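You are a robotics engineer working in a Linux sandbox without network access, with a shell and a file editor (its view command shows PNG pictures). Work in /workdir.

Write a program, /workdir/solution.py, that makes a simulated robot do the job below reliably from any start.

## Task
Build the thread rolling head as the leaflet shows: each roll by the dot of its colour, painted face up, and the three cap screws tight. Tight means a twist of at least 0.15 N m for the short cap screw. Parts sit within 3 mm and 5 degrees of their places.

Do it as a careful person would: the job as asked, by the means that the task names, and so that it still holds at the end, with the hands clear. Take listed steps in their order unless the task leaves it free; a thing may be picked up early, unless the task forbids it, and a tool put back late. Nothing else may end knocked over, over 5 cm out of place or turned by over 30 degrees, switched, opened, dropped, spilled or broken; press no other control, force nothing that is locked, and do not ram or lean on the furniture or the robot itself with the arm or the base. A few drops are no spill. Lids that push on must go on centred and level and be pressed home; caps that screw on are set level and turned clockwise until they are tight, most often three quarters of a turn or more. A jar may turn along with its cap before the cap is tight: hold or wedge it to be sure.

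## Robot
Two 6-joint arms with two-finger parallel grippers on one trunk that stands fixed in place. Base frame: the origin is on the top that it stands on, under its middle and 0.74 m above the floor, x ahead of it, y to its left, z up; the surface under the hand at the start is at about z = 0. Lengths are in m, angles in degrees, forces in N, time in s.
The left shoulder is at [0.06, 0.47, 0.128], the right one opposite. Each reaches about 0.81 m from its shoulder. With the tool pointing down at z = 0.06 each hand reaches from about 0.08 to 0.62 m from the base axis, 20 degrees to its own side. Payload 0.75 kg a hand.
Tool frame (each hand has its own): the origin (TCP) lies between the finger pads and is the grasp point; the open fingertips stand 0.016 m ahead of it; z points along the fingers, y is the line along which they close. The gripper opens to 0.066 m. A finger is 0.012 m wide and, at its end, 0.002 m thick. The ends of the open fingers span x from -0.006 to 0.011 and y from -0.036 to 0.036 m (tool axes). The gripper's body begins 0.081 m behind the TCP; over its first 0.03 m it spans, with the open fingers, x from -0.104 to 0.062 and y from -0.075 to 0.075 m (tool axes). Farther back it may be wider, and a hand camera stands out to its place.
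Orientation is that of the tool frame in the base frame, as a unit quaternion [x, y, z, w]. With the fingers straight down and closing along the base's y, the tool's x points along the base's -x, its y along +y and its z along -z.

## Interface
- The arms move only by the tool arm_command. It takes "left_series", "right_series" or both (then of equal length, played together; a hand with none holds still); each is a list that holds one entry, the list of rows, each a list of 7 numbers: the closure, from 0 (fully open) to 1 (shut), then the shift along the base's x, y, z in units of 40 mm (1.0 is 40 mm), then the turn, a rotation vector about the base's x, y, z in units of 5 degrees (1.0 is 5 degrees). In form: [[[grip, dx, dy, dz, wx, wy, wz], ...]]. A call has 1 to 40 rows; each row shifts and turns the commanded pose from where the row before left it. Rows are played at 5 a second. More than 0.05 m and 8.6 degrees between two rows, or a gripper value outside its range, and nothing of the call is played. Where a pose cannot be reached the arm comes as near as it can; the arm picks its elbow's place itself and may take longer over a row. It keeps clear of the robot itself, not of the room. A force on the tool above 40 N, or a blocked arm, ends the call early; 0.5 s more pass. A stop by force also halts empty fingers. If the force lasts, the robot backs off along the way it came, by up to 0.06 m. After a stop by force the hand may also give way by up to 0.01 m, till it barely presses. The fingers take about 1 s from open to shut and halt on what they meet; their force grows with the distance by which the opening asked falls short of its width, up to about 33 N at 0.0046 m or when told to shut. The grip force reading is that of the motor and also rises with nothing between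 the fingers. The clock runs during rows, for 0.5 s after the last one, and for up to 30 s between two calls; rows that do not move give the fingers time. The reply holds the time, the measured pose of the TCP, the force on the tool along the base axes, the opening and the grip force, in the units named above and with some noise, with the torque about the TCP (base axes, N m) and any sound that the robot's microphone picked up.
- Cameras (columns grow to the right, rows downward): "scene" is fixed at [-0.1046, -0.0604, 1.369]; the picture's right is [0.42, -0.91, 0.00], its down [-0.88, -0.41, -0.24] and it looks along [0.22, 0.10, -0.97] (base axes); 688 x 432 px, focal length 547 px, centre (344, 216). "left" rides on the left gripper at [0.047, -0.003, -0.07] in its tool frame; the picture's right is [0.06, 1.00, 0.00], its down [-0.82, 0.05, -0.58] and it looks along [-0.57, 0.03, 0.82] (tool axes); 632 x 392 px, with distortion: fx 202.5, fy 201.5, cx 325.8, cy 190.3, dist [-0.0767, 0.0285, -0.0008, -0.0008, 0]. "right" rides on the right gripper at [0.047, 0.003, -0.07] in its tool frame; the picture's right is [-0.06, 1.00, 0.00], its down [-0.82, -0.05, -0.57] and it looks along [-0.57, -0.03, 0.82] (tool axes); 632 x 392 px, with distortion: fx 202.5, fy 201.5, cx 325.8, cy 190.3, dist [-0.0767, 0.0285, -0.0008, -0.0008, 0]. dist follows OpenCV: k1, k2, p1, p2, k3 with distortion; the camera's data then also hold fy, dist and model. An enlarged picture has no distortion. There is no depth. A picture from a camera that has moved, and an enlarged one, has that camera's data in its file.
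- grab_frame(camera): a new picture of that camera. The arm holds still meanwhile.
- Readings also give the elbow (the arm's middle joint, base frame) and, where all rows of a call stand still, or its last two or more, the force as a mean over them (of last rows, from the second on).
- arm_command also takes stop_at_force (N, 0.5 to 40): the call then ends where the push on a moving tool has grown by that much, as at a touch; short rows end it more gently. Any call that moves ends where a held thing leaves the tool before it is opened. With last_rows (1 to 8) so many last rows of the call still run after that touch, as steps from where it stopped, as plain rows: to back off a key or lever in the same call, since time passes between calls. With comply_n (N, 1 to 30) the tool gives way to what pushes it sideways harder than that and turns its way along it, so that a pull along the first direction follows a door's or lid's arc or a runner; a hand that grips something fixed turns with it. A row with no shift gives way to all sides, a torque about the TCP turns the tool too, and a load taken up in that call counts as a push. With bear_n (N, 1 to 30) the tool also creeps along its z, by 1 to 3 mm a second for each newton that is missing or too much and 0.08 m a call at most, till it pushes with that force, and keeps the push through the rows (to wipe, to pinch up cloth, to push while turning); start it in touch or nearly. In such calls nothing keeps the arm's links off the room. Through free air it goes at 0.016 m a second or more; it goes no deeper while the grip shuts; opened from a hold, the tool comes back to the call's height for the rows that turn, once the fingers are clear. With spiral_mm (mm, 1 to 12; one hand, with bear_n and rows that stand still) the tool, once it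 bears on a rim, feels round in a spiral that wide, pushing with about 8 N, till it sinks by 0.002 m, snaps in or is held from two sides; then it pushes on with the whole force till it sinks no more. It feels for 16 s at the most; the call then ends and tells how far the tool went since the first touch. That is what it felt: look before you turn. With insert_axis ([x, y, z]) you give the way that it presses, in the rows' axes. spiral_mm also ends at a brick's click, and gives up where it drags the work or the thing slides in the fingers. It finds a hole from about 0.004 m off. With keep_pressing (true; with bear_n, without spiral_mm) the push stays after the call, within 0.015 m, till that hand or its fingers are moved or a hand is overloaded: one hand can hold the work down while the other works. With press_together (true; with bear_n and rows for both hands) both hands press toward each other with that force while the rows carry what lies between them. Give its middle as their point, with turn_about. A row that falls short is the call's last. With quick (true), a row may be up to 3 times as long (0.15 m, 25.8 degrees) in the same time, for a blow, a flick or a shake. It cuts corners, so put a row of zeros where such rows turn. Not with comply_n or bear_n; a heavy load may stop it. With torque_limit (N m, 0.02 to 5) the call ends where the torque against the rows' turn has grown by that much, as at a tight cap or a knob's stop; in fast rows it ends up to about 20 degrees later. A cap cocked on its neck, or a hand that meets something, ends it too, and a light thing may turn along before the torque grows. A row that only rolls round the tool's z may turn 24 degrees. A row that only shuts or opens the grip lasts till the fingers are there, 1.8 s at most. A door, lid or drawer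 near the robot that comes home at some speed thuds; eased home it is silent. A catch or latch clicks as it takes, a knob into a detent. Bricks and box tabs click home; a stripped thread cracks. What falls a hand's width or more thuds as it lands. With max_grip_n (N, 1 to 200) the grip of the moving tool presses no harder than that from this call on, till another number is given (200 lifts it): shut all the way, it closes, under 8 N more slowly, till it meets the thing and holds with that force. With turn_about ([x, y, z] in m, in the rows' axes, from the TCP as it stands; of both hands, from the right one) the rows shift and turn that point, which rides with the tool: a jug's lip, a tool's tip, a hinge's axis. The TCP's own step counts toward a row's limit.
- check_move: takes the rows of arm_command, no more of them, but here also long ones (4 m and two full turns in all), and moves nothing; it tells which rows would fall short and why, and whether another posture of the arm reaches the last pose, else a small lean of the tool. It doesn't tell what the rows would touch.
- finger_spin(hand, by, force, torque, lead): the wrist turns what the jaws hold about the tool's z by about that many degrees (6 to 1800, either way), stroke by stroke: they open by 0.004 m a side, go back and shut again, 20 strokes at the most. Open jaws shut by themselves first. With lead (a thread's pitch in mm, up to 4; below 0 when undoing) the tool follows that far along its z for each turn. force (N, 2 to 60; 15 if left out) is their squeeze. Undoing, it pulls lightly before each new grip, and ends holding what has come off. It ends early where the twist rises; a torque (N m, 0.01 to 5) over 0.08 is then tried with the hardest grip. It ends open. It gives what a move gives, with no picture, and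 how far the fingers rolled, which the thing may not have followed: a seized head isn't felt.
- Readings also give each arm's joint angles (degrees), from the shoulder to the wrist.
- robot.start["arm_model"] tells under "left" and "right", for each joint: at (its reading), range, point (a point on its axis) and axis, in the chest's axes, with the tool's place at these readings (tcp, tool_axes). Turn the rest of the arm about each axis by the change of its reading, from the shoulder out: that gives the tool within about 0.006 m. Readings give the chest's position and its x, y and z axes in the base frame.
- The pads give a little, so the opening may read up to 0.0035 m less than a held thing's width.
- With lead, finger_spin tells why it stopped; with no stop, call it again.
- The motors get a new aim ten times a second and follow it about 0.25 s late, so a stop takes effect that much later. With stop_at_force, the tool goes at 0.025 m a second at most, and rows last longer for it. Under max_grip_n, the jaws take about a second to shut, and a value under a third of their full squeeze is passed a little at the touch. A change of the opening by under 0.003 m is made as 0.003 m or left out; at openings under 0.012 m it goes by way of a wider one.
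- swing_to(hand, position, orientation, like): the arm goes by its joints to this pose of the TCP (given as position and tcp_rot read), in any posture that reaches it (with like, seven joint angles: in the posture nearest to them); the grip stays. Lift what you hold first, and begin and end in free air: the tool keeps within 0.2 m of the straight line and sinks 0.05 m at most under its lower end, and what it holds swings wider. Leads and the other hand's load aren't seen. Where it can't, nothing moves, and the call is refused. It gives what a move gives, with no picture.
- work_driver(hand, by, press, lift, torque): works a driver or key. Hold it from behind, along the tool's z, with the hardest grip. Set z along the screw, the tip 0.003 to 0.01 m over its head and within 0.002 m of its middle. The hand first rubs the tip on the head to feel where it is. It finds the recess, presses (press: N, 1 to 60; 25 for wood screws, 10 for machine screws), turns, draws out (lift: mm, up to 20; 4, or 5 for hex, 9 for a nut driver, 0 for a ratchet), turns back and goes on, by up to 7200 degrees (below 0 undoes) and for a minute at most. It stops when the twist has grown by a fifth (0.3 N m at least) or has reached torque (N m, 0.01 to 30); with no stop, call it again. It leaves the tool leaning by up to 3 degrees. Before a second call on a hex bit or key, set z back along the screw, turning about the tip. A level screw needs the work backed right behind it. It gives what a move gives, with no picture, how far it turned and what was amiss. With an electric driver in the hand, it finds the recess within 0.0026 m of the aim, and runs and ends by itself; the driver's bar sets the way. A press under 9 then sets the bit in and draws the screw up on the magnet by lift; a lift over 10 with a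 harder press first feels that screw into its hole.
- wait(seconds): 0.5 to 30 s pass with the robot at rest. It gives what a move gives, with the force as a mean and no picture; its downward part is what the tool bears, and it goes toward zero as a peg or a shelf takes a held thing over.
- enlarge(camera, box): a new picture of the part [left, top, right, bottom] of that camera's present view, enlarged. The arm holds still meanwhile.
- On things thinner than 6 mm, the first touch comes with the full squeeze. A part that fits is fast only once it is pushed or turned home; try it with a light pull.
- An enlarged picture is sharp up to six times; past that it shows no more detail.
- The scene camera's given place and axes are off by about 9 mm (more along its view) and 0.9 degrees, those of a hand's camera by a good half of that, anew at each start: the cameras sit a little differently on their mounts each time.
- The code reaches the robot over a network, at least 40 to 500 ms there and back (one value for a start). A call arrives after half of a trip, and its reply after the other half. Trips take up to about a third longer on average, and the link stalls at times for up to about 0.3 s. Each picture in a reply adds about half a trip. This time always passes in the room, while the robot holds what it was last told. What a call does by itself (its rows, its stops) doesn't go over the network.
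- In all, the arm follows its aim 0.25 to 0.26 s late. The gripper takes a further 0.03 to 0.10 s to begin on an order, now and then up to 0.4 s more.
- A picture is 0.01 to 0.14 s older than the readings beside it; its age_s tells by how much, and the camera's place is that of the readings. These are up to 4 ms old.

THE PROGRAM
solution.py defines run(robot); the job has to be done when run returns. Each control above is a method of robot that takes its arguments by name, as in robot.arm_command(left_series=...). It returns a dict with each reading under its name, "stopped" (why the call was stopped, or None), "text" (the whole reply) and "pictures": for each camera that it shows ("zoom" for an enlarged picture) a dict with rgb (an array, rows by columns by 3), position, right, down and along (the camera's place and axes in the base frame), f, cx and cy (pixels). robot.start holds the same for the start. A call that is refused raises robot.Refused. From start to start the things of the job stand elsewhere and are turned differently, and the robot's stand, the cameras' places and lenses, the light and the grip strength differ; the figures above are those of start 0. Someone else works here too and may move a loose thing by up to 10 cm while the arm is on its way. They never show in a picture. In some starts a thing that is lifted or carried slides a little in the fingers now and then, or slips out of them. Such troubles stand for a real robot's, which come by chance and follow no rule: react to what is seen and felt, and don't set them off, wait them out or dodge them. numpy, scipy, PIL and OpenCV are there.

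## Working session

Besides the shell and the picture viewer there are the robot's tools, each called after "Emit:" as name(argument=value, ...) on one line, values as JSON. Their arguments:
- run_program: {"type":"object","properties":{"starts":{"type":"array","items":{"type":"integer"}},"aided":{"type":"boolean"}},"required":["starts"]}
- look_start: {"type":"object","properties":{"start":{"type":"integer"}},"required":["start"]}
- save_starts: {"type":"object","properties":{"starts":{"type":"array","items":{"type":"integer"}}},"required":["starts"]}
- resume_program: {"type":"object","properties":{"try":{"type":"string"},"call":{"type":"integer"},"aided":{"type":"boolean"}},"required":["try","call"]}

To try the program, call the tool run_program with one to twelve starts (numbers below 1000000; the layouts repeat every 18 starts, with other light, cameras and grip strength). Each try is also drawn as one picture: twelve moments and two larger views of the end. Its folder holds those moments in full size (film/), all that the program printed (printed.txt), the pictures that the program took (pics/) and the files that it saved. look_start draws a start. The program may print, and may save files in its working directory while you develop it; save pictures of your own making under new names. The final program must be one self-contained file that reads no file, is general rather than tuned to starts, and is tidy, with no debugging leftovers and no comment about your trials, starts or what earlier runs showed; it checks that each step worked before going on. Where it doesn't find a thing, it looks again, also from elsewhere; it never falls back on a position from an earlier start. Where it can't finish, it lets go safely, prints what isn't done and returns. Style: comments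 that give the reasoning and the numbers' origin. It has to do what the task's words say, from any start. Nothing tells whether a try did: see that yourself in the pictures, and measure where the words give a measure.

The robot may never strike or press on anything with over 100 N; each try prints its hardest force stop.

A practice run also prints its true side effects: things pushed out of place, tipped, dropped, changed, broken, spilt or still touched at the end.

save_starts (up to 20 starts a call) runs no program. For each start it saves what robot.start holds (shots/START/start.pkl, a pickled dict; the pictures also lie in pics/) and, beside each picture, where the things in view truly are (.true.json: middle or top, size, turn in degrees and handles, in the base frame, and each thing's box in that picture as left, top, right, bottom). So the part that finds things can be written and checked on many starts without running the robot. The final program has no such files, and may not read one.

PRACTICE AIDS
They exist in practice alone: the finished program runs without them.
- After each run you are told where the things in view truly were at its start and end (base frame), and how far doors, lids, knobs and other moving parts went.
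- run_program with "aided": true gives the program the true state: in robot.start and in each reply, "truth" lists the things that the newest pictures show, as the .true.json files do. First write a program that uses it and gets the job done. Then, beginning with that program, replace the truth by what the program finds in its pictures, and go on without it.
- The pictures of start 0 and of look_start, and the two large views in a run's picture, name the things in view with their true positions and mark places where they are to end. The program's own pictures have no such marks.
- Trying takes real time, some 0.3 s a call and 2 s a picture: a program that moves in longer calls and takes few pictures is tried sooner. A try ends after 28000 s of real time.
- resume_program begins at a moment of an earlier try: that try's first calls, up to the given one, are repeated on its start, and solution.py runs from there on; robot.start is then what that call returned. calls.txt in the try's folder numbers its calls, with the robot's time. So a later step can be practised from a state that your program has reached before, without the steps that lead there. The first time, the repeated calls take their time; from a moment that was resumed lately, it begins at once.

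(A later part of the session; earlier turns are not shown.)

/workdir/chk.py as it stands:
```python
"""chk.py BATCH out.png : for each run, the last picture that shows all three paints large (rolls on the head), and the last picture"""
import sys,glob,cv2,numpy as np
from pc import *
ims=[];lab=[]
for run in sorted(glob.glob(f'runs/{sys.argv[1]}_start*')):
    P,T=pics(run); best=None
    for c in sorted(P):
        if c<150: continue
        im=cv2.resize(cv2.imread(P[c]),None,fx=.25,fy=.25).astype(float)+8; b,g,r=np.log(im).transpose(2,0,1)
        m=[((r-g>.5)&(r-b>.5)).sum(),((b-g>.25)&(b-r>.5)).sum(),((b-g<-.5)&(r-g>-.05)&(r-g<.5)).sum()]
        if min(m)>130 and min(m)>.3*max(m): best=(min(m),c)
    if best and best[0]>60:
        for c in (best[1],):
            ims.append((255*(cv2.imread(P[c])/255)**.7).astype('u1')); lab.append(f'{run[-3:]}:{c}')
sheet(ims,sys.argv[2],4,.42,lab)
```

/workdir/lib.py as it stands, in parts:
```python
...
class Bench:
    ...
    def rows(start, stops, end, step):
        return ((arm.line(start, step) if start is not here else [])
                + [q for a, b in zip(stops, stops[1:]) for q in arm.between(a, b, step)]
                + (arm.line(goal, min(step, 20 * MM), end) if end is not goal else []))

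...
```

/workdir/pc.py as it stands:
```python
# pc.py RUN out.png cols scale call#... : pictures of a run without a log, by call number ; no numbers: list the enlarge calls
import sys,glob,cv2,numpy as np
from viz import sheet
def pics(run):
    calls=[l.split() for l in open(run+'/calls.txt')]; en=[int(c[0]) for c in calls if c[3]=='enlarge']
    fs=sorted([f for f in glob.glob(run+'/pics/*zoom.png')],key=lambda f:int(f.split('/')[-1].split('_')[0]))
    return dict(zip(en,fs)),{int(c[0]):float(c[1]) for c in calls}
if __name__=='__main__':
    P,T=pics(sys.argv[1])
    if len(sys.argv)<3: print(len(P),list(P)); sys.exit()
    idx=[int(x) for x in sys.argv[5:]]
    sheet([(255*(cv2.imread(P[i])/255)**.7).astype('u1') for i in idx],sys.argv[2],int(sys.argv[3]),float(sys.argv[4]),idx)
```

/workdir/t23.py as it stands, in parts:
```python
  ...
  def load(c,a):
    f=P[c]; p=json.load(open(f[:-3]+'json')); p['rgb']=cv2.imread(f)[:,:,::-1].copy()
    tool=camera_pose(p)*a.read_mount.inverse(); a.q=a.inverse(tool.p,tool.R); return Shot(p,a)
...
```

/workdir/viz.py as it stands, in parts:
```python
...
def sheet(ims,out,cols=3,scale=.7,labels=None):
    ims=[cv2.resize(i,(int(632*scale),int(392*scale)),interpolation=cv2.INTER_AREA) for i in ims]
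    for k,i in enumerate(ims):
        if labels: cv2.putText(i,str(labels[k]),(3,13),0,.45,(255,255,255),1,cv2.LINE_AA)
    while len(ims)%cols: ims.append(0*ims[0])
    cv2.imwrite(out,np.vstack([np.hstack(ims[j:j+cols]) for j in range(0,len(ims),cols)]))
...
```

Emit:
run_program(starts=[124,125,126,127,128,129,130,131,132,133,134,151])

```text
start 124: the program ran to its end; ended at 1333 s after 696 calls; force stops 0; side effects: none; picture: runs/032_start124/film.png
truly, at the start (base frame, m): rolling head body middle [0.253, 0.062, 0.035], turned -92.0 degrees; roll spindle middle [0.451, 0.126, 0.036], turned -93.0 degrees; bronze thrust ring middle [0.246, 0.297, 0.004], turned -21.0 degrees; red thread roll middle [0.17, -0.054, 0.013], turned 114.0 degrees; roll spindle middle [0.448, 0.082, 0.036], turned -93.0 degrees; bronze thrust ring middle [0.249, 0.176, 0.004], turned -135.0 degrees; yellow thread roll middle [0.398, -0.29, 0.013], turned -146.0 degrees; roll spindle middle [0.445, 0.038, 0.036], turned -93.0 degrees; bronze thrust ring middle [0.137, 0.342, 0.004], turned 47.0 degrees; blue thread roll middle [0.269, -0.045, 0.013], turned -77.0 degrees; front plate middle [0.402, 0.282, 0.011], turned -168.0 degrees; short cap screw middle [0.357, 0.004, 0.005], turned 156.0 degrees; short cap screw middle [0.442, -0.043, 0.005], turned 44.0 degrees; short cap screw middle [0.205, -0.113, 0.005], turned -138.0 degrees; yellow hex key middle [0.37, -0.196, 0.065], turned 0.0 degrees; screw block middle [0.37, -0.13, 0.028], turned -90.0 degrees
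truly, at the end (base frame, m): rolling head body middle [0.253, 0.061, 0.035], turned -93.0 degrees; roll spindle middle [0.225, 0.063, 0.052], turned 177.0 degrees; bronze thrust ring middle [0.269, 0.085, 0.038], turned -54.0 degrees; red thread roll middle [0.225, 0.063, 0.056], turned -174.0 degrees; roll spindle middle [0.269, 0.085, 0.052], turned -95.0 degrees; bronze thrust ring middle [0.225, 0.063, 0.038], turned -136.0 degrees; yellow thread roll middle [0.269, 0.085, 0.056], turned -148.0 degrees; roll spindle middle [0.266, 0.037, 0.052], turned -108.0 degrees; blue thread roll middle [0.266, 0.037, 0.056], turned -19.0 degrees; front plate middle [0.249, 0.055, 0.08], turned 147.0 degrees; short cap screw middle [0.229, 0.024, 0.071], turned -40.0 degrees; short cap screw middle [0.298, 0.059, 0.071], turned -98.0 degrees; short cap screw middle [0.233, 0.102, 0.071], turned -67.0 degrees; yellow hex key middle [0.37, -0.196, 0.065], turned 0.0 degrees
Screw 1 is tight, at a twist of 0.29 N m.
Screw 2 is tight, at a twist of 0.31 N m.
Screw 3 is tight, at a twist of 0.29 N m.
The head is built and its screws are tight.

start 125: the program ran to its end; ended at 1507 s after 840 calls; force stops 0; side effects: none; picture: runs/032_start125/film.png
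truly, at the start (base frame, m): rolling head body middle [0.265, 0.064, 0.035], turned 101.0 degrees; roll spindle middle [0.408, 0.21, 0.036], turned -88.0 degrees; bronze thrust ring middle [0.216, 0.287, 0.004], turned -48.0 degrees; red thread roll middle [0.188, -0.134, 0.013], turned -5.0 degrees; roll spindle middle [0.409, 0.166, 0.036], turned -88.0 degrees; bronze thrust ring middle [0.245, 0.184, 0.004], turned -121.0 degrees; yellow thread roll middle [0.245, -0.191, 0.013], turned -175.0 degrees; roll spindle middle [0.41, 0.122, 0.036], turned -88.0 degrees; bronze thrust ring middle [0.307, 0.386, 0.004], turned 88.0 degrees; blue thread roll middle [0.223, -0.044, 0.013], turned -124.0 degrees; front plate middle [0.314, 0.488, 0.011], turned -33.0 degrees; short cap screw middle [0.385, 0.023, 0.005], turned 85.0 degrees; short cap screw middle [0.471, -0.116, 0.005], turned 21.0 degrees; short cap screw middle [0.457, -0.161, 0.005], turned -64.0 degrees; yellow hex key middle [0.37, -0.196, 0.065], turned 0.0 degrees; screw block middle [0.37, -0.13, 0.028], turned -90.0 degrees
truly, at the end (base frame, m): rolling head body middle [0.265, 0.065, 0.035], turned 101.0 degrees; roll spindle middle [0.247, 0.086, 0.052], turned -154.0 degrees; bronze thrust ring middle [0.247, 0.086, 0.038], turned -110.0 degrees; red thread roll middle [0.293, 0.071, 0.056], turned 35.0 degrees; roll spindle middle [0.256, 0.039, 0.052], turned -80.0 degrees; bronze thrust ring middle [0.293, 0.07, 0.038], turned -113.0 degrees; yellow thread roll middle [0.256, 0.039, 0.056], turned -164.0 degrees; roll spindle middle [0.293, 0.07, 0.052], turned -124.0 degrees; bronze thrust ring middle [0.256, 0.039, 0.038], turned 67.0 degrees; blue thread roll middle [0.246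, 0.086, 0.056], turned -37.0 degrees; front plate middle [0.27, 0.059, 0.08], turned -139.0 degrees; short cap screw middle [0.295, 0.031, 0.071], turned -33.0 degrees; short cap screw middle [0.28, 0.107, 0.071], turned -112.0 degrees; short cap screw middle [0.221, 0.057, 0.071], turned -97.0 degrees; yellow hex key middle [0.37, -0.196, 0.065], turned 0.0 degrees; spindle block middle [0.409, 0.166, 0.011], turned -88.0 degrees
Screw 1 is tight, at a twist of 0.19 N m.
Screw 2 is tight, at a twist of 0.18 N m.
Screw 3 is tight, at a twist of 0.18 N m.
The head is built and its screws are tight.

start 126: the program ran to its end; ended at 1406 s after 707 calls; force stops 0; side effects: none; picture: runs/032_start126/film.png
truly, at the start (base frame, m): rolling head body middle [0.316, 0.064, 0.035], turned -87.0 degrees; roll spindle middle [0.425, 0.147, 0.036], turned -51.0 degrees; bronze thrust ring middle [0.194, 0.411, 0.004], turned -166.0 degrees; red thread roll middle [0.209, -0.097, 0.013], turned 80.0 degrees; roll spindle middle [0.452, 0.113, 0.036], turned -51.0 degrees; bronze thrust ring middle [0.491, 0.362, 0.004], turned -26.0 degrees; yellow thread roll middle [0.102, -0.143, 0.013], turned 123.0 degrees; roll spindle middle [0.48, 0.078, 0.036], turned -51.0 degrees; bronze thrust ring middle [0.33, 0.168, 0.004], turned 162.0 degrees; blue thread roll middle [0.329, -0.054, 0.013], turned 168.0 degrees; front plate middle [0.349, 0.452, 0.011], turned -18.0 degrees; short cap screw middle [0.411, -0.061, 0.019], turned -71.0 degrees; short cap screw middle [0.426, -0.103, 0.019], turned -71.0 degrees; short cap screw middle [0.333, -0.179, 0.005], turned -47.0 degrees; yellow hex key middle [0.454, -0.187, 0.065], turned 19.0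 degrees; spindle block middle [0.452, 0.113, 0.011], turned -51.0 degrees
truly, at the end (base frame, m): rolling head body middle [0.316, 0.064, 0.035], turned -87.0 degrees; roll spindle middle [0.288, 0.062, 0.052], turned -87.0 degrees; bronze thrust ring middle [0.332, 0.04, 0.038], turned 91.0 degrees; red thread roll middle [0.288, 0.062, 0.056], turned 52.0 degrees; roll spindle middle [0.331, 0.041, 0.052], turned -115.0 degrees; yellow thread roll middle [0.329, 0.089, 0.056], turned 66.0 degrees; roll spindle middle [0.329, 0.089, 0.052], turned -57.0 degrees; bronze thrust ring middle [0.329, 0.089, 0.038], turned 150.0 degrees; blue thread roll middle [0.332, 0.04, 0.056], turned -145.0 degrees; front plate middle [0.324, 0.065, 0.08], turned -87.0 degrees; short cap screw middle [0.296, 0.024, 0.071], turned -100.0 degrees; short cap screw middle [0.361, 0.067, 0.071], turned -9.0 degrees; short cap screw middle [0.291, 0.102, 0.071], turned -170.0 degrees; yellow hex key middle [0.454, -0.187, 0.065], turned 19.0 degrees
Screw 1 is tight, at a twist of 0.28 N m.
Screw 2 is tight, at a twist of 0.28 N m.
Screw 3 is tight, at a twist of 0.29 N m.
The head is built and its screws are tight.

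start 127: the program ran to its end; ended at 1441 s after 758 calls; force stops 0; side effects: none; picture: runs/032_start127/film.png
truly, at the start (base frame, m): rolling head body middle [0.201, 0.254, 0.035], turned -133.0 degrees; roll spindle middle [0.347, 0.21, 0.036], turned -94.0 degrees; bronze thrust ring middle [0.373, 0.063, 0.004], turned -23.0 degrees; red thread roll middle [0.136, -0.07, 0.013], turned -174.0 degrees; roll spindle middle [0.344, 0.166, 0.036], turned -94.0 degrees; bronze thrust ring middle [0.278, 0.058, 0.004], turned 90.0 degrees; yellow thread roll middle [0.387, -0.224, 0.013], turned 101.0 degrees; roll spindle middle [0.341, 0.122, 0.036], turned -94.0 degrees; bronze thrust ring middle [0.249, 0.141, 0.004], turned 20.0 degrees; blue thread roll middle [0.174, 0.02, 0.013], turned -128.0 degrees; front plate middle [0.275, 0.427, 0.011], turned 158.0 degrees; short cap screw middle [0.446, 0.04, 0.005], turned -40.0 degrees; short cap screw middle [0.364, -0.007, 0.005], turned 132.0 degrees; short cap screw middle [0.459, -0.144, 0.005], turned -12.0 degrees; yellow hex key middle [0.313, -0.203, 0.065], turned 4.0 degrees; spindle block middle [0.344, 0.166, 0.011], turned -94.0 degrees
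truly, at the end (base frame, m): rolling head body middle [0.202, 0.254, 0.035], turned -133.0 degrees; roll spindle middle [0.229, 0.262, 0.052], turned -118.0 degrees; bronze thrust ring middle [0.181, 0.273, 0.038], turned -82.0 degrees; red thread roll middle [0.181, 0.273, 0.056], turned 52.0 degrees; roll spindle middle [0.181, 0.273, 0.052], turned -164.0 degrees; bronze thrust ring middle [0.195, 0.226, 0.038], turned 121.0 degrees; yellow thread roll middle [0.229, 0.261, 0.056], turned 87.0 degrees; roll spindle middle [0.195, 0.226, 0.052], turned -74.0 degrees; bronze thrust ring middle [0.229, 0.261, 0.038], turned 51.0 degrees; blue thread roll middle [0.195, 0.226, 0.056], turned -113.0 degrees; front plate middle [0.195, 0.251, 0.08], turned 107.0 degrees; short cap screw middle [0.158, 0.241, 0.071], turned -90.0 degrees; short cap screw middle [0.234, 0.223, 0.071], turned -106.0 degrees; short cap screw middle [0.212, 0.297, 0.071], turned -30.0 degrees; yellow hex key middle [0.313, -0.203, 0.065], turned 4.0 degrees; spindle block middle [0.344, 0.166, 0.011], turned -94.0 degrees
Screw 1 is tight, at a twist of 0.25 N m.
Screw 2 is tight, at a twist of 0.28 N m.
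Screw 3 is tight, at a twist of 0.25 N m.
The head is built and its screws are tight.

start 128: the program ran to its end; ended at 1370 s after 732 calls; force stops 0; side effects: none; picture: runs/032_start128/film.png
truly, at the start (base frame, m): rolling head body middle [0.176, 0.084, 0.035], turned -132.0 degrees; roll spindle middle [0.317, 0.24, 0.036], turned -102.0 degrees; bronze thrust ring middle [0.255, 0.496, 0.004], turned -108.0 degrees; red thread roll middle [0.128, -0.227, 0.013], turned 156.0 degrees; roll spindle middle [0.308, 0.197, 0.036], turned -102.0 degrees; bronze thrust ring middle [0.386, 0.301, 0.004], turned -57.0 degrees; yellow thread roll middle [0.333, -0.299, 0.013], turned -156.0 degrees; roll spindle middle [0.299, 0.154, 0.036], turned -102.0 degrees; bronze thrust ring middle [0.141, 0.281, 0.004], turned 177.0 degrees; blue thread roll middle [0.135, -0.066, 0.013], turned -24.0 degrees; front plate middle [0.435, 0.403, 0.011], turned -31.0 degrees; short cap screw middle [0.174, -0.128, 0.005], turned 80.0 degrees; short cap screw middle [0.279, -0.097, 0.005], turned -92.0 degrees; short cap screw middle [0.319, -0.146, 0.005], turned -58.0 degrees; yellow hex key middle [0.373, -0.1, 0.065], turned 1.0 degrees; screw block middle [0.373, -0.034, 0.028], turned -89.0 degrees
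truly, at the end (base frame, m): rolling head body middle [0.198, 0.071, 0.035], turned -133.0 degrees; roll spindle middle [0.177, 0.09, 0.052], turned -161.0 degrees; bronze thrust ring middle [0.177, 0.09, 0.038], turned -47.0 degrees; red thread roll middle [0.177, 0.089, 0.056], turned 126.0 degrees; roll spindle middle [0.192, 0.043, 0.052], turned -73.0 degrees; bronze thrust ring middle [0.225, 0.079, 0.038], turned -87.0 degrees; yellow thread roll middle [0.225, 0.079, 0.056], turned -110.0 degrees; roll spindle middle [0.225, 0.079, 0.052], turned -118.0 degrees; bronze thrust ring middle [0.191, 0.043, 0.038], turned -167.0 degrees; blue thread roll middle [0.192, 0.043, 0.056], turned -83.0 degrees; front plate middle [0.2, 0.078, 0.08], turned -12.0 degrees; short cap screw middle [0.23, 0.04, 0.071], turned -54.0 degrees; short cap screw middle [0.208, 0.115, 0.071], turned -31.0 degrees; short cap screw middle [0.155, 0.058, 0.071], turned 15.0 degrees; spindle block middle [0.308, 0.197, 0.011], turned -102.0 degrees; yellow hex key middle [0.373, -0.1, 0.065], turned 1.0 degrees
Screw 1 is tight, at a twist of 0.29 N m.
Screw 2 is tight, at a twist of 0.27 N m.
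Screw 3 is tight, at a twist of 0.25 N m.
The head is built and its screws are tight.

start 129: the program ran to its end; ended at 1595 s after 764 calls; force stops 0; side effects: none; picture: runs/032_start129/film.png
truly, at the start (base frame, m): rolling head body middle [0.156, 0.161, 0.035], turned -110.0 degrees; roll spindle middle [0.417, 0.263, 0.036], turned -104.0 degrees; bronze thrust ring middle [0.19, 0.339, 0.004], turned -133.0 degrees; red thread roll middle [0.154, -0.174, 0.013], turned -14.0 degrees; roll spindle middle [0.406, 0.22, 0.036], turned -104.0 degrees; bronze thrust ring middle [0.184, 0.268, 0.004], turned 92.0 degrees; yellow thread roll middle [0.281, -0.141, 0.013], turned 140.0 degrees; roll spindle middle [0.396, 0.178, 0.036], turned -104.0 degrees; bronze thrust ring middle [0.288, 0.301, 0.004], turned -170.0 degrees; blue thread roll middle [0.157, 0.053, 0.013], turned -81.0 degrees; front plate middle [0.534, 0.382, 0.011], turned -150.0 degrees; short cap screw middle [0.359, 0.101, 0.005], turned -62.0 degrees; short cap screw middle [0.436, -0.03, 0.019], turned -91.0 degrees; short cap screw middle [0.41, -0.177, 0.005], turned 176.0 degrees; yellow hex key middle [0.435, -0.118, 0.065], turned -1.0 degrees; screw block middle [0.436, -0.052, 0.028], turned -91.0 degrees
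truly, at the end (base frame, m): rolling head body middle [0.187, 0.167, 0.035], turned -109.0 degrees; roll spindle middle [0.16, 0.175, 0.052], turned 176.0 degrees; bronze thrust ring middle [0.192, 0.139, 0.038], turned -91.0 degrees; red thread roll middle [0.16, 0.175, 0.056], turned -2.0 degrees; roll spindle middle [0.192, 0.139, 0.052], turned -49.0 degrees; bronze thrust ring middle [0.16, 0.175, 0.038], turned 88.0 degrees; yellow thread roll middle [0.208, 0.185, 0.056], turned 77.0 degrees; roll spindle middle [0.208, 0.185, 0.052], turned -109.0 degrees; bronze thrust ring middle [0.208, 0.185, 0.038], turned 150.0 degrees; blue thread roll middle [0.192, 0.139, 0.056], turned -68.0 degrees; front plate middle [0.194, 0.164, 0.08], turned -109.0 degrees; short cap screw middle [0.229, 0.152, 0.071], turned -7.0 degrees; short cap screw middle [0.178, 0.211, 0.071], turned -111.0 degrees; short cap screw middle [0.153, 0.137, 0.071], turned -81.0 degrees; spindle block middle [0.406, 0.22, 0.011], turned -104.0 degrees; yellow hex key middle [0.435, -0.118, 0.065], turned -1.0 degrees
Screw 1 is tight, at a twist of 0.25 N m.
Screw 2 is tight, at a twist of 0.24 N m.
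Screw 3 is tight, at a twist of 0.26 N m.
The head is built and its screws are tight.

start 130: the program ran to its end; ended at 1371 s after 752 calls; force stops 0; side effects: none; picture: runs/032_start130/film.png
truly, at the start (base frame, m): rolling head body middle [0.22, 0.111, 0.035], turned 35.0 degrees; roll spindle middle [0.476, 0.175, 0.036], turned -102.0 degrees; bronze thrust ring middle [0.31, 0.226, 0.004], turned 118.0 degrees; red thread roll middle [0.25, -0.118, 0.013], turned -105.0 degrees; roll spindle middle [0.466, 0.132, 0.036], turned -102.0 degrees; bronze thrust ring middle [0.1, 0.145, 0.004], turned -99.0 degrees; yellow thread roll middle [0.191, -0.268, 0.013], turned -162.0 degrees; roll spindle middle [0.457, 0.089, 0.036], turned -102.0 degrees; bronze thrust ring middle [0.23, 0.233, 0.004], turned -97.0 degrees; blue thread roll middle [0.173, -0.046, 0.013], turned 168.0 degrees; front plate middle [0.389, 0.364, 0.011], turned -159.0 degrees; short cap screw middle [0.227, -0.017, 0.005], turned 122.0 degrees; short cap screw middle [0.467, -0.073, 0.005], turned 46.0 degrees; short cap screw middle [0.479, -0.135, 0.005], turned -14.0 degrees; yellow hex key middle [0.365, -0.212, 0.065], turned -3.0 degrees; spindle block middle [0.466, 0.132, 0.011], turned -102.0 degrees
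truly, at the end (base frame, m): rolling head body middle [0.22, 0.111, 0.035], turned 35.0 degrees; roll spindle middle [0.192, 0.109, 0.052], turned -175.0 degrees; bronze thrust ring middle [0.232, 0.136, 0.038], turned 108.0 degrees; red thread roll middle [0.237, 0.087, 0.056], turned -131.0 degrees; roll spindle middle [0.237, 0.088, 0.052], turned 170.0 degrees; yellow thread roll middle [0.192, 0.109, 0.056], turned -24.0 degrees; roll spindle middle [0.232, 0.136, 0.052], turned -99.0 degrees; bronze thrust ring middle [0.193, 0.109, 0.038], turned -108.0 degrees; blue thread roll middle [0.232, 0.136, 0.056], turned 97.0 degrees; front plate middle [0.217, 0.103, 0.08], turned 155.0 degrees; short cap screw middle [0.195, 0.148, 0.071], turned -76.0 degrees; short cap screw middle [0.265, 0.115, 0.071], turned -121.0 degrees; short cap screw middle [0.201, 0.07, 0.071], turned -80.0 degrees; yellow hex key middle [0.365, -0.212, 0.065], turned -3.0 degrees; screw block middle [0.368, -0.146, 0.028], turned -93.0 degrees
Trouble: the fingers missed the ring
Screw 1 is tight, at a twist of 0.26 N m.
Screw 2 is tight, at a twist of 0.25 N m.
Screw 3 is tight, at a twist of 0.28 N m.
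The head is built and its screws are tight.

start 131: the program ran to its end; ended at 1727 s after 829 calls; force stops 0; side effects: none; picture: runs/032_start131/film.png
truly, at the start (base frame, m): rolling head body middle [0.161, 0.07, 0.035], turned 108.0 degrees; roll spindle middle [0.316, 0.196, 0.036], turned -94.0 degrees; bronze thrust ring middle [0.191, 0.366, 0.004], turned 0.0 degrees; red thread roll middle [0.203, -0.224, 0.013], turned -138.0 degrees; roll spindle middle [0.313, 0.152, 0.036], turned -94.0 degrees; bronze thrust ring middle [0.128, 0.179, 0.004], turned 148.0 degrees; yellow thread roll middle [0.16, -0.345, 0.013], turned 2.0 degrees; roll spindle middle [0.309, 0.108, 0.036], turned -94.0 degrees; bronze thrust ring middle [0.38, -0.057, 0.004], turned -176.0 degrees; blue thread roll middle [0.282, 0.006, 0.013], turned -125.0 degrees; front plate middle [0.356, 0.382, 0.011], turned -117.0 degrees; short cap screw middle [0.263, -0.059, 0.005], turned 49.0 degrees; short cap screw middle [0.362, -0.009, 0.005], turned -36.0 degrees; short cap screw middle [0.378, -0.151, 0.005], turned 114.0 degrees; yellow hex key middle [0.32, -0.246, 0.065], turned 0.0 degrees; spindle block middle [0.313, 0.152, 0.011], turned -94.0 degrees
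truly, at the end (base frame, m): rolling head body middle [0.188, 0.086, 0.035], turned 109.0 degrees; roll spindle middle [0.214, 0.095, 0.052], turned -133.0 degrees; bronze thrust ring middle [0.182, 0.058, 0.038], turned 19.0 degrees; red thread roll middle [0.214, 0.095, 0.056], turned -60.0 degrees; roll spindle middle [0.182, 0.059, 0.052], turned -73.0 degrees; bronze thrust ring middle [0.214, 0.094, 0.038], turned 153.0 degrees; yellow thread roll middle [0.182, 0.059, 0.056], turned -116.0 degrees; roll spindle middle [0.167, 0.104, 0.052], turned -162.0 degrees; bronze thrust ring middle [0.167, 0.104, 0.038], turned 135.0 degrees; blue thread roll middle [0.166, 0.104, 0.056], turned 122.0 degrees; front plate middle [0.193, 0.081, 0.08], turned -131.0 degrees; short cap screw middle [0.221, 0.056, 0.071], turned -77.0 degrees; short cap screw middle [0.197, 0.13, 0.071], turned -28.0 degrees; short cap screw middle [0.145, 0.072, 0.071], turned -74.0 degrees; yellow hex key middle [0.32, -0.246, 0.065], turned 0.0 degrees; screw block middle [0.32, -0.18, 0.028], turned -90.0 degrees
Trouble: the left arm was stopped: stopped in row 8 (left hand): the held thing left the tool; the commanded pose is now the measured one
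Trouble: the left arm was stopped: stopped in row 5 (left hand): the held thing left the tool; the commanded pose is now the measured one
Screw 1 is tight, at a twist of 0.29 N m.
Screw 2 is tight, at a twist of 0.26 N m.
Screw 3 is tight, at a twist of 0.28 N m.
The head is built and its screws are tight.

start 132: the program ran to its end; ended at 1549 s after 815 calls; force stops 0; side effects: none; picture: runs/032_start132/film.png
truly, at the start (base frame, m): rolling head body middle [0.292, 0.064, 0.035], turned -99.0 degrees; roll spindle middle [0.313, 0.288, 0.036], turned -73.0 degrees; bronze thrust ring middle [0.458, 0.205, 0.004], turned 76.0 degrees; red thread roll middle [0.177, 0.017, 0.013], turned -100.0 degrees; roll spindle middle [0.326, 0.246, 0.036], turned -73.0 degrees; bronze thrust ring middle [0.155, 0.181, 0.004], turned -17.0 degrees; yellow thread roll middle [0.286, -0.134, 0.013], turned 1.0 degrees; roll spindle middle [0.338, 0.204, 0.036], turned -73.0 degrees; bronze thrust ring middle [0.215, 0.334, 0.004], turned -51.0 degrees; blue thread roll middle [0.265, -0.061, 0.013], turned -19.0 degrees; front plate middle [0.467, 0.382, 0.011], turned -70.0 degrees; short cap screw middle [0.427, -0.014, 0.005], turned -1.0 degrees; short cap screw middle [0.37, -0.108, 0.019], turned -90.0 degrees; short cap screw middle [0.535, -0.08, 0.005], turned -107.0 degrees; yellow hex key middle [0.37, -0.196, 0.065], turned 0.0 degrees; screw block middle [0.37, -0.13, 0.028], turned -90.0 degrees
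truly, at the end (base frame, m): rolling head body middle [0.292, 0.064, 0.035], turned -100.0 degrees; roll spindle middle [0.31, 0.085, 0.052], turned -100.0 degrees; bronze thrust ring middle [0.264, 0.069, 0.038], turned 36.0 degrees; red thread roll middle [0.264, 0.068, 0.056], turned -94.0 degrees; roll spindle middle [0.264, 0.068, 0.052], turned -130.0 degrees; bronze thrust ring middle [0.31, 0.085, 0.038], turned 4.0 degrees; yellow thread roll middle [0.31, 0.085, 0.056], turned -53.0 degrees; roll spindle middle [0.302, 0.038, 0.052], turned -41.0 degrees; bronze thrust ring middle [0.302, 0.037, 0.038], turned -12.0 degrees; blue thread roll middle [0.302, 0.037, 0.056], turned 32.0 degrees; front plate middle [0.3, 0.062, 0.08], turned -99.0 degrees; short cap screw middle [0.336, 0.056, 0.071], turned -89.0 degrees; short cap screw middle [0.263, 0.029, 0.071], turned 4.0 degrees; short cap screw middle [0.276, 0.106, 0.071], turned -87.0 degrees; yellow hex key middle [0.37, -0.196, 0.065], turned 0.0 degrees; spindle block middle [0.325, 0.246, 0.011], turned -73.0 degrees
Screw 1 is tight, at a twist of 0.18 N m.
Screw 2 is tight, at a twist of 0.19 N m.
Screw 3 is tight, at a twist of 0.19 N m.
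The head is built and its screws are tight.

start 133: the program ran to its end; ended at 1601 s after 841 calls; force stops 0; side effects: none; picture: runs/032_start133/film.png
truly, at the start (base frame, m): rolling head body middle [0.139, 0.272, 0.035], turned 140.0 degrees; roll spindle middle [0.384, 0.114, 0.036], turned -83.0 degrees; bronze thrust ring middle [0.201, 0.134, 0.004], turned 175.0 degrees; red thread roll middle [0.115, -0.202, 0.013], turned -95.0 degrees; roll spindle middle [0.389, 0.07, 0.036], turned -83.0 degrees; bronze thrust ring middle [0.244, 0.064, 0.004], turned -152.0 degrees; yellow thread roll middle [0.144, -0.262, 0.013], turned 93.0 degrees; roll spindle middle [0.395, 0.026, 0.036], turned -83.0 degrees; bronze thrust ring middle [0.243, -0.012, 0.004], turned -11.0 degrees; blue thread roll middle [0.247, -0.127, 0.013], turned -80.0 degrees; front plate middle [0.333, 0.275, 0.011], turned -44.0 degrees; short cap screw middle [0.197, -0.121, 0.005], turned -39.0 degrees; short cap screw middle [0.383, -0.189, 0.005], turned 1.0 degrees; short cap screw middle [0.247, -0.248, 0.005], turned 29.0 degrees; yellow hex key middle [0.32, -0.246, 0.065], turned 0.0 degrees; spindle block middle [0.389, 0.07, 0.011], turned -83.0 degrees
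truly, at the end (base frame, m): rolling head body middle [0.139, 0.272, 0.035], turned 140.0 degrees; roll spindle middle [0.148, 0.245, 0.052], turned -25.0 degrees; red thread roll middle [0.156, 0.293, 0.056], turned -119.0 degrees; roll spindle middle [0.156, 0.293, 0.052], turned -25.0 degrees; bronze thrust ring middle [0.111, 0.276, 0.038], turned -138.0 degrees; yellow thread roll middle [0.149, 0.245, 0.056], turned -39.0 degrees; roll spindle middle [0.111, 0.276, 0.052], turned 155.0 degrees; bronze thrust ring middle [0.156, 0.293, 0.038], turned -5.0 degrees; blue thread roll middle [0.111, 0.276, 0.056], turned -150.0 degrees; front plate middle [0.136, 0.278, 0.08], turned 20.0 degrees; short cap screw middle [0.123, 0.314, 0.071], turned -31.0 degrees; short cap screw middle [0.183, 0.264, 0.071], turned -98.0 degrees; short cap screw middle [0.11, 0.237, 0.071], turned -106.0 degrees; yellow hex key middle [0.32, -0.246, 0.065], turned 0.0 degrees; screw block middle [0.32, -0.18, 0.028], turned -90.0 degrees; job card middle [0.61, -0.42, 0.0], turned -85.0 degrees
Trouble: the left arm was stopped: stopped in row 5 (left hand): the held thing left the tool; the commanded pose is now the measured one
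Trouble: the fingers missed the blue roll
Screw 1 is tight, at a twist of 0.21 N m.
Screw 2 is tight, at a twist of 0.25 N m.
Screw 3 is tight, at a twist of 0.23 N m.
The head is built and its screws are tight.

start 134: the program ran to its end; ended at 2123 s after 1073 calls; force stops 0; side effects: none; picture: runs/032_start134/film.png
truly, at the start (base frame, m): rolling head body middle [0.375, 0.054, 0.035], turned 117.0 degrees; roll spindle middle [0.282, 0.31, 0.036], turned -74.0 degrees; bronze thrust ring middle [0.17, 0.026, 0.004], turned -39.0 degrees; red thread roll middle [0.142, -0.052, 0.013], turned 137.0 degrees; roll spindle middle [0.294, 0.268, 0.036], turned -74.0 degrees; bronze thrust ring middle [0.367, 0.278, 0.004], turned 151.0 degrees; yellow thread roll middle [0.278, -0.247, 0.013], turned 97.0 degrees; roll spindle middle [0.306, 0.226, 0.036], turned -74.0 degrees; bronze thrust ring middle [0.429, 0.236, 0.004], turned 63.0 degrees; blue thread roll middle [0.239, 0.0, 0.013], turned -63.0 degrees; front plate middle [0.446, 0.388, 0.011], turned -162.0 degrees; short cap screw middle [0.244, -0.078, 0.005], turned -128.0 degrees; short cap screw middle [0.462, -0.103, 0.005], turned 150.0 degrees; short cap screw middle [0.293, -0.155, 0.005], turned 155.0 degrees; yellow hex key middle [0.37, -0.196, 0.065], turned 0.0 degrees; screw block middle [0.37, -0.13, 0.028], turned -90.0 degrees
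truly, at the end (base frame, m): rolling head body middle [0.374, 0.08, 0.035], turned 118.0 degrees; roll spindle middle [0.373, 0.052, 0.052], turned -84.0 degrees; bronze thrust ring middle [0.373, 0.052, 0.038], turned 19.0 degrees; red thread roll middle [0.399, 0.093, 0.056], turned -105.0 degrees; roll spindle middle [0.351, 0.095, 0.052], turned -107.0 degrees; bronze thrust ring middle [0.351, 0.095, 0.038], turned 149.0 degrees; yellow thread roll middle [0.373, 0.052, 0.056], turned -175.0 degrees; roll spindle middle [0.399, 0.093, 0.052], turned -63.0 degrees; bronze thrust ring middle [0.399, 0.093, 0.038], turned 61.0 degrees; blue thread roll middle [0.351, 0.095, 0.056], turned 24.0 degrees; front plate middle [0.381, 0.076, 0.08], turned -122.0 degrees; short cap screw middle [0.376, 0.125, 0.071], turned 28.0 degrees; short cap screw middle [0.334, 0.059, 0.071], turned -95.0 degrees; short cap screw middle [0.412, 0.056, 0.071], turned -138.0 degrees; spindle block middle [0.294, 0.268, 0.011], turned -74.0 degrees; yellow hex key middle [0.37, -0.196, 0.065], turned 0.0 degrees
Trouble: the spindle has slipped out of the fingers
Trouble: the spindle is not where it was
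Trouble: the spindle is not where it was
Trouble: the spindle is not where it was
Screw 1 is tight, at a twist of 0.20 N m.
Screw 2 is tight, at a twist of 0.20 N m.
Screw 3 is tight, at a twist of 0.20 N m.
The head is built and its screws are tight.

start 151: the program ran to its end; ended at 1513 s after 820 calls; force stops 0; side effects: none; picture: runs/032_start151/film.png
truly, at the start (base frame, m): rolling head body middle [0.139, 0.272, 0.035], turned 140.0 degrees; roll spindle middle [0.384, 0.113, 0.036], turned -83.0 degrees; bronze thrust ring middle [0.201, 0.134, 0.004], turned 175.0 degrees; red thread roll middle [0.115, -0.202, 0.013], turned -95.0 degrees; roll spindle middle [0.389, 0.07, 0.036], turned -83.0 degrees; bronze thrust ring middle [0.244, 0.064, 0.004], turned -152.0 degrees; yellow thread roll middle [0.144, -0.262, 0.013], turned 93.0 degrees; roll spindle middle [0.395, 0.026, 0.036], turned -83.0 degrees; bronze thrust ring middle [0.243, -0.012, 0.004], turned -11.0 degrees; blue thread roll middle [0.247, -0.127, 0.013], turned -80.0 degrees; front plate middle [0.333, 0.275, 0.011], turned -44.0 degrees; short cap screw middle [0.197, -0.121, 0.005], turned -39.0 degrees; short cap screw middle [0.383, -0.189, 0.005], turned 0.0 degrees; short cap screw middle [0.247, -0.248, 0.005], turned 29.0 degrees; yellow hex key middle [0.32, -0.246, 0.065], turned 0.0 degrees; spindle block middle [0.389, 0.07, 0.011], turned -83.0 degrees
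truly, at the end (base frame, m): rolling head body middle [0.139, 0.272, 0.035], turned 140.0 degrees; roll spindle middle [0.149, 0.246, 0.052], turned -24.0 degrees; red thread roll middle [0.157, 0.293, 0.056], turned -122.0 degrees; roll spindle middle [0.157, 0.294, 0.052], turned -25.0 degrees; bronze thrust ring middle [0.157, 0.294, 0.038], turned -147.0 degrees; yellow thread roll middle [0.149, 0.245, 0.056], turned -37.0 degrees; roll spindle middle [0.111, 0.277, 0.052], turned 155.0 degrees; bronze thrust ring middle [0.149, 0.245, 0.038], turned 39.0 degrees; blue thread roll middle [0.111, 0.277, 0.056], turned -151.0 degrees; front plate middle [0.136, 0.279, 0.08], turned 20.0 degrees; short cap screw middle [0.11, 0.237, 0.071], turned -90.0 degrees; short cap screw middle [0.183, 0.264, 0.071], turned -95.0 degrees; short cap screw middle [0.123, 0.314, 0.071], turned -16.0 degrees; yellow hex key middle [0.32, -0.246, 0.065], turned 0.0 degrees; screw block middle [0.32, -0.18, 0.028], turned -90.0 degrees; job card middle [0.61, -0.42, 0.0], turned -85.0 degrees
Trouble: the screw cannot be set down as it is held
Screw 1 is tight, at a twist of 0.27 N m.
Screw 2 is tight, at a twist of 0.25 N m.
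Screw 3 is tight, at a twist of 0.26 N m.
The head is built and its screws are tight.
```

```bash
cd /workdir; python3 chk.py 032 v/a.png; cat tw2.py | head -30; for r in 60 63 66 69; do echo "== $r"; grep -E "stroke|pull" runs/027_start$r/say.txt | sed -n 5,14p | cut -c1-150; done
```

```text
# tw2.py RUN a b : per call, pinch offset from the true screw in the tool frame
import sys; from viz import *
run,a,b=sys.argv[1],int(sys.argv[2]),int(sys.argv[3])
lg,notes,A,_=shots(run,lambda p:False)
for i in range(a,b+1):
    n,kw,r,tag=lg[i]
    if n!='arm_command': continue
    h='left' if 'left_series' in kw else 'right'; rows=np.array(kw[h+'_series'][0]); arm=A[h]; arm.read(r)
    T=r['truth']; body=[t for t in T if 'body' in t['name']]
    S=min([t for t in T if 'cap screw' in t['name']],key=lambda t:length(np.array(t['centre'])-arm.pose.p))
    print(i,len(rows),'g%.2f'%rows[0,0],'q6 %.0f'%(arm.q[5]/DEG),'w%.1f'%(arm.opening*1e3),'F%.0f'%r[h+'_finger_force'],'tq',int(r[h+'_torque'][2]*100),'pinch',(arm.pose(PINCH)/MM).round(1),'toolx',arm.pose.R[:2,0].round(1),'|',S['centre'],S['yaw'],'tilt',S['tilt'],body and body[0]['yaw'],(r['stopped'] or '')[:20])
== 60
[454 856s]   stroke 2.47 10.5 4.0 [-0.1 -0.2  0.3]
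[461 878s]   stroke 1.36 10.5 2.0 [-0.6  0.2 -1.1]
[469 899s]   stroke 0.6 10.5 2.0 [ 0.4  0.6 -0.2]
[508 956s]   pull 10 [5, 14, 14, 23, 24, 24] 0.6 [-0.3 -0.2  0. ] 33.1 [(71, -88.0)]
[515 966s]   pull 3 [12, 26, 21] 0.6 [-0.  -0.4 -0.2] 32.7 [(71, -90.0)]
[521 974s]   pull 3 [7, 27, 25] 0.6 [-0.   0.   0.2] 32.9 [(71, -90.0)]
[542 1014s]   stroke 6.89 10.5 -1.0 [ 0.7 -0.7 -1.1]
[549 1036s]   stroke 5.79 10.5 0.0 [ 0.3 -0.3 -1.7]
[557 1059s]   stroke 4.68 10.5 3.0 [ 0.5 -0.1 -0.7]
[565 1083s]   stroke 3.57 10.5 4.0 [-0.1  0.  -1.4]
== 63
[456 979s]   stroke 2.47 10.5 2.0 [-0.3 -0.1 -0.1]
[463 1002s]   stroke 1.37 10.5 1.0 [-0.1  0.2 -1.4]
[470 1022s]   stroke 0.6 10.5 -2.0 [ 0.2 -0.2 -0.8]
[506 1077s]   pull 8 [9, 16, 19, 25, 29, 19] 0.7 [-0.5 -0.1  0.1] 32.8 [(71, -85.0)]
[512 1086s]   pull 3 [19, 25, 27] 1.1 [-0.3  0.4  0.1] 32.8 [(71, -87.0)]
[534 1132s]   stroke 6.89 10.5 3.0 [ 0.5 -0.3 -0.5]
[541 1154s]   stroke 5.79 10.5 1.0 [ 0.6 -0.4 -0.4]
[548 1177s]   stroke 4.68 10.5 0.0 [ 0.6 -0.6 -0.8]
[555 1199s]   stroke 3.58 11.9 4.0 [ 0.2 -0.2 -2. ]
[562 1222s]   stroke 2.47 11.9 3.0 [ 0.9 -0.9 -0.5]
== 66
[458 841s]   stroke 2.5 10.4 4.0 [-1.2  0.1 -1.1]
[465 862s]   stroke 1.4 10.7 0.0 [-0.3 -0.4 -2.1]
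[472 881s]   stroke 0.6 10.4 4.0 [-0.4 -0.5 -0.2]
[492 906s]   pull 17 [7, 9, 13, 19, 26, 23] 0.8 [-0.1  0.5 -0.3] 33.1 [(71, -49.0)]
[501 922s]   pull 3 [10, 24, 28] 0.8 [-1.1  0.2 -0.1] 32.7 [(71, -50.0)]
[507 929s]   pull 3 [11, 27, 21] 0.8 [-0.  -0.3  0. ] 32.7 [(71, -51.0)]
[528 968s]   stroke 6.9 10.4 3.0 [-0.  -0.6 -0.3]
[536 990s]   stroke 5.8 10.4 4.0 [-0.   0.  -0.8]
[544 1012s]   stroke 4.7 10.4 2.0 [-0.8  0.3 -0.9]
[552 1035s]   stroke 3.6 10.4 3.0 [-1.2  0.9 -1. ]
== 69
[552 1048s]   stroke 2.44 12.2 2.0 [ 0.4 -0.  -1.1]
[560 1070s]   stroke 1.33 11.7 4.0 [ 0.4 -0.1 -3.2]
[567 1090s]   stroke 0.6 11.7 2.0 [-0.3 -0.5 -2.2]
[606 1148s]   pull 6 [-5, -5, 8, 12, 19, 15] 0.6 [ 0.3 -0.3  0. ] 23.9 [(71, -85.0)]
[613 1158s]   pull 4 [5, 16, 14, 15] 0.9 [-0.3  0.6  0.1] 23.8 [(71, -87.0)]
[619 1166s]   pull 3 [17, 19, 16] 0.8 [ 0.1 -0.1 -0.3] 23.5 [(71, -88.0)]
[625 1175s]   pull 3 [13, 18, 12] 0.7 [ 0.5 -1.1 -0. ] 23.5 [(71, -88.0)]
[633 1187s]   pull 3 [13, 12, 20] 0.7 [ 0.7 -1.1  0. ] 24.1 [(71, -89.0)]
[639 1195s]   pull 3 [5, 19, 15] 0.8 [-1.   0.5  0. ] 23.6 [(71, -89.0)]
[645 1204s]   pull 3 [8, 18, 17] 0.8 [-0.5  0.3  0. ] 23.7 [(71, -90.0)]
```

View /workdir/v/a.png

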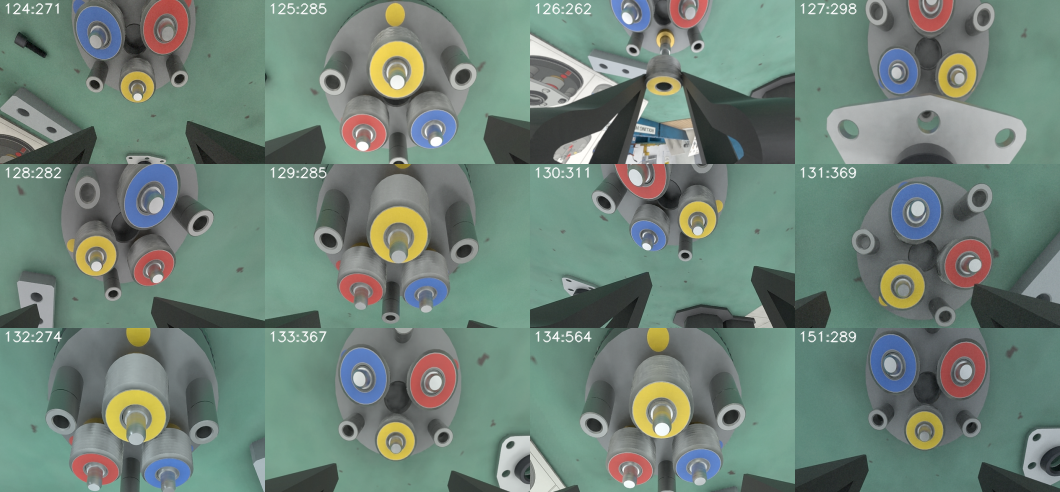

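```bash
cd /workdir; cat > tq.py <<'EOF'
import sys,glob,pickle,numpy as np
from scipy.spatial.transform import Rotation
def series(run):
    lg,_=pickle.load(open(run+'/log.pkl','rb')); out={}; air=[]
    for i,(n,kw,r,tag) in enumerate(lg):
        if n!='arm_command' or tag!='tighten' or not r.get('truth'): continue
        h='left' if 'left_series' in kw else 'right'; rows=np.array(kw[h+'_series'][0]); p=np.array(r[h+'_position'])
        S=[t for t in r['truth'] if 'cap screw' in t['name'] and np.linalg.norm(np.array(t['centre'][:2])-p[:2])<.02]
        turn=-rows[:,6].sum()*5; tq=r[h+'_torque'][2]
        if rows[0,0]<.9 and abs(turn)>3: air.append((turn,tq))
        if S and rows[0,0]>.9:
            B=[t for t in r['truth'] if 'body' in t['name']]
            out.setdefault(tuple(np.round(np.array(S[0]['centre'][:2])/.03)),[]).append((i,turn,tq,S[0]['yaw'],r[h+'_gripper_width']*1e3,r[h+'_finger_force'],S[0]['centre'][2],B[0]['yaw'] if B else np.nan))
    return out,air
if __name__=='__main__':
    D={};A=[]
    for run in sorted(glob.glob('runs/027_start*')+glob.glob('runs/026_start*')+glob.glob('runs/025_start*')):
        try: o,a=series(run)
        except Exception as e: continue
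        A+=a
        for k,v in o.items(): D[run[5:],k]=np.array(v,float)
    pickle.dump((D,A),open('v/tq.pkl','wb')); A=np.array(A)
    for lo,hi in ((-400,-30),(-30,-3),(3,400)):
        m=(A[:,0]>lo)&(A[:,0]<hi); print('air',lo,hi,m.sum(),A[m,1].mean().round(4),A[m,1].std().round(4))
    print(len(D))
    for k in list(D)[-2:]:
        print(k); v=D[k]; v=v[np.abs(v[:,1])<12][-34:]
        print(' '.join(f'{t:.0f}/{q*100:.0f}/{y:.1f}/{w:.1f}' for _,t,q,y,w,*_ in v))
EOF
python3 tq.py
```

```text
air -400 -30 611 0.0011 0.0247
air -30 -3 282 0.0025 0.0224
air 3 400 80 0.0048 0.02
70
('027_start71', (np.float64(10.0), np.float64(1.0)))
6/3/87.0/11.8 6/1/82.0/11.8 6/6/76.0/11.8 6/11/70.0/11.8 6/6/70.0/11.8 6/1/70.0/11.8 6/-4/70.0/11.5 6/-3/70.0/10.7 6/7/70.0/10.7 6/16/67.0/10.7 6/18/63.0/10.7 6/18/59.0/10.7 -0/-2/59.0/11.5 6/-6/59.0/10.7 6/9/59.0/10.7 6/23/59.0/10.7 6/21/58.0/11.1 6/17/58.0/11.5 -0/3/58.0/10.7 6/17/57.0/10.7 6/19/57.0/11.1 6/17/56.0/11.5 -0/0/56.0/10.7 6/16/56.0/10.7 6/19/56.0/11.1 6/20/55.0/11.5 -0/0/55.0/10.7 6/14/55.0/10.7 6/21/55.0/10.7 6/15/54.0/11.5 -0/-7/54.0/10.7 6/10/54.0/10.7 6/22/54.0/10.7 6/20/54.0/11.5
('027_start71', (np.float64(9.0), np.float64(4.0)))
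6/3/27.0/11.8 6/0/21.0/11.8 6/-1/15.0/11.8 6/1/9.0/11.8 6/0/3.0/11.8 6/8/-3.0/11.8 6/8/-8.0/11.8 6/5/-10.0/11.8 6/2/-10.0/11.8 6/-3/-10.0/11.5 6/-3/-10.0/11.1 6/-4/-10.0/10.7 -0/2/-9.0/11.8 6/-2/-9.0/11.5 6/-4/-9.0/11.1 6/-4/-9.0/10.7 6/3/-10.0/10.7 6/12/-14.0/10.7 6/20/-18.0/10.7 6/22/-20.0/11.1 6/18/-21.0/11.5 -0/-4/-21.0/10.7 6/10/-21.0/10.7 6/19/-22.0/10.7 6/23/-22.0/11.5 -0/-6/-22.0/10.7 6/15/-22.0/10.7 6/24/-22.0/10.7 6/17/-23.0/11.5 -0/-9/-23.0/10.7 6/10/-23.0/10.7 6/22/-23.0/10.7 6/22/-24.0/11.1 6/20/-24.0/11.5
```

```bash
cd /workdir; cat > tq2.py <<'EOF'
import pickle,numpy as np
D,A=pickle.load(open('v/tq.pkl','rb')); S=[]
for k,v in D.items():
    v=v[v[:,6]<.0725]
    if len(v)<8: continue
    y=np.degrees(np.unwrap(np.radians(v[:,3]))); over=y-y[-1]      # degrees short of the final angle
    notch=(np.abs(v[:,1]-6)<2); adv=np.r_[0,-np.diff(y)]
    m=notch&(adv>=3)&(over<40)
    S.append((k[0],np.median(v[:,5]),over[m],v[m,2],v[notch&(over<=3),2],v[notch&(adv>=4)&(over>45)&(over<300),2]))
free=np.concatenate([s[5] for s in S]); print('free running',free.mean().round(3),len(free))
from scipy.optimize import least_squares
def res(x): return np.concatenate([np.maximum(x[1+i]-x[0]*s[2],free.mean())-s[3] for i,s in enumerate(S)])
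f=least_squares(res,np.r_[.012,np.full(len(S),.25)],loss='soft_l1',f_scale=.04); print('slope',f.x[0],'rms',res(f.x).std())
F=np.array([s[1] for s in S]); T=f.x[1:]
for lo,hi in ((19,23),(23,25),(25,28),(28,31),(31,36)):
    m=(F>=lo)&(F<hi)
    if m.any(): print(f'grip {lo}-{hi}: n={m.sum()} final twist mean {T[m].mean():.3f} min {T[m].min():.3f}',np.sort(T[m]).round(2)[:8])
EOF
python3 tq2.py
```

```text
free running 0.018 1171
slope 0.009562735154598974 rms 0.08717233010358763
grip 19-23: n=2 final twist mean 0.231 min 0.204 [0.2  0.26]
grip 23-25: n=6 final twist mean 0.218 min 0.205 [0.21 0.21 0.22 0.22 0.22 0.24]
grip 25-28: n=8 final twist mean 0.241 min 0.203 [0.2  0.22 0.23 0.23 0.24 0.24 0.26 0.3 ]
grip 28-31: n=12 final twist mean 0.251 min 0.237 [0.24 0.24 0.24 0.24 0.25 0.25 0.25 0.25]
grip 31-36: n=39 final twist mean 0.269 min 0.233 [0.23 0.23 0.24 0.25 0.25 0.25 0.25 0.25]
```

```bash
cd /workdir; cat >> tq2.py <<'EOF'
r=res(f.x); print('median |res|',np.median(np.abs(r)).round(3),'share >0.1',(np.abs(r)>.1).mean().round(3),len(r))
print([(s[0],round(float(np.abs(s[3]).max()),2)) for s in S if len(s[3]) and np.abs(s[3]).max()>.4])
print('readings within 3 deg of the end, grip<25: 75th pct',np.percentile(np.concatenate([s[4] for s in S if s[1]<25]),[50,75,90]))
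EOF
python3 tq2.py | tail -3; python3 - <<'EOF'
from pc import *
run='runs/032_start134'; P,T=pics(run)
waits=[int(l.split()[0]) for l in open(run+'/calls.txt') if l.split()[3]=='wait']
print(waits); ims=[];lab=[]
for w in waits[:8:2]:
    for c in [c for c in P if c<w][-3:]:
        ims.append((255*(cv2.imread(P[c])/255)**.7).astype('u1')); lab.append(c)
sheet(ims,'v/a.png',3,.55,lab)
EOF
```

```text
median |res| 0.018 share >0.1 0.013 522
[]
readings within 3 deg of the end, grip<25: 75th pct [0.16 0.18 0.2 ]
[83, 86, 117, 120, 326, 329, 359, 362, 1069, 1072]
```

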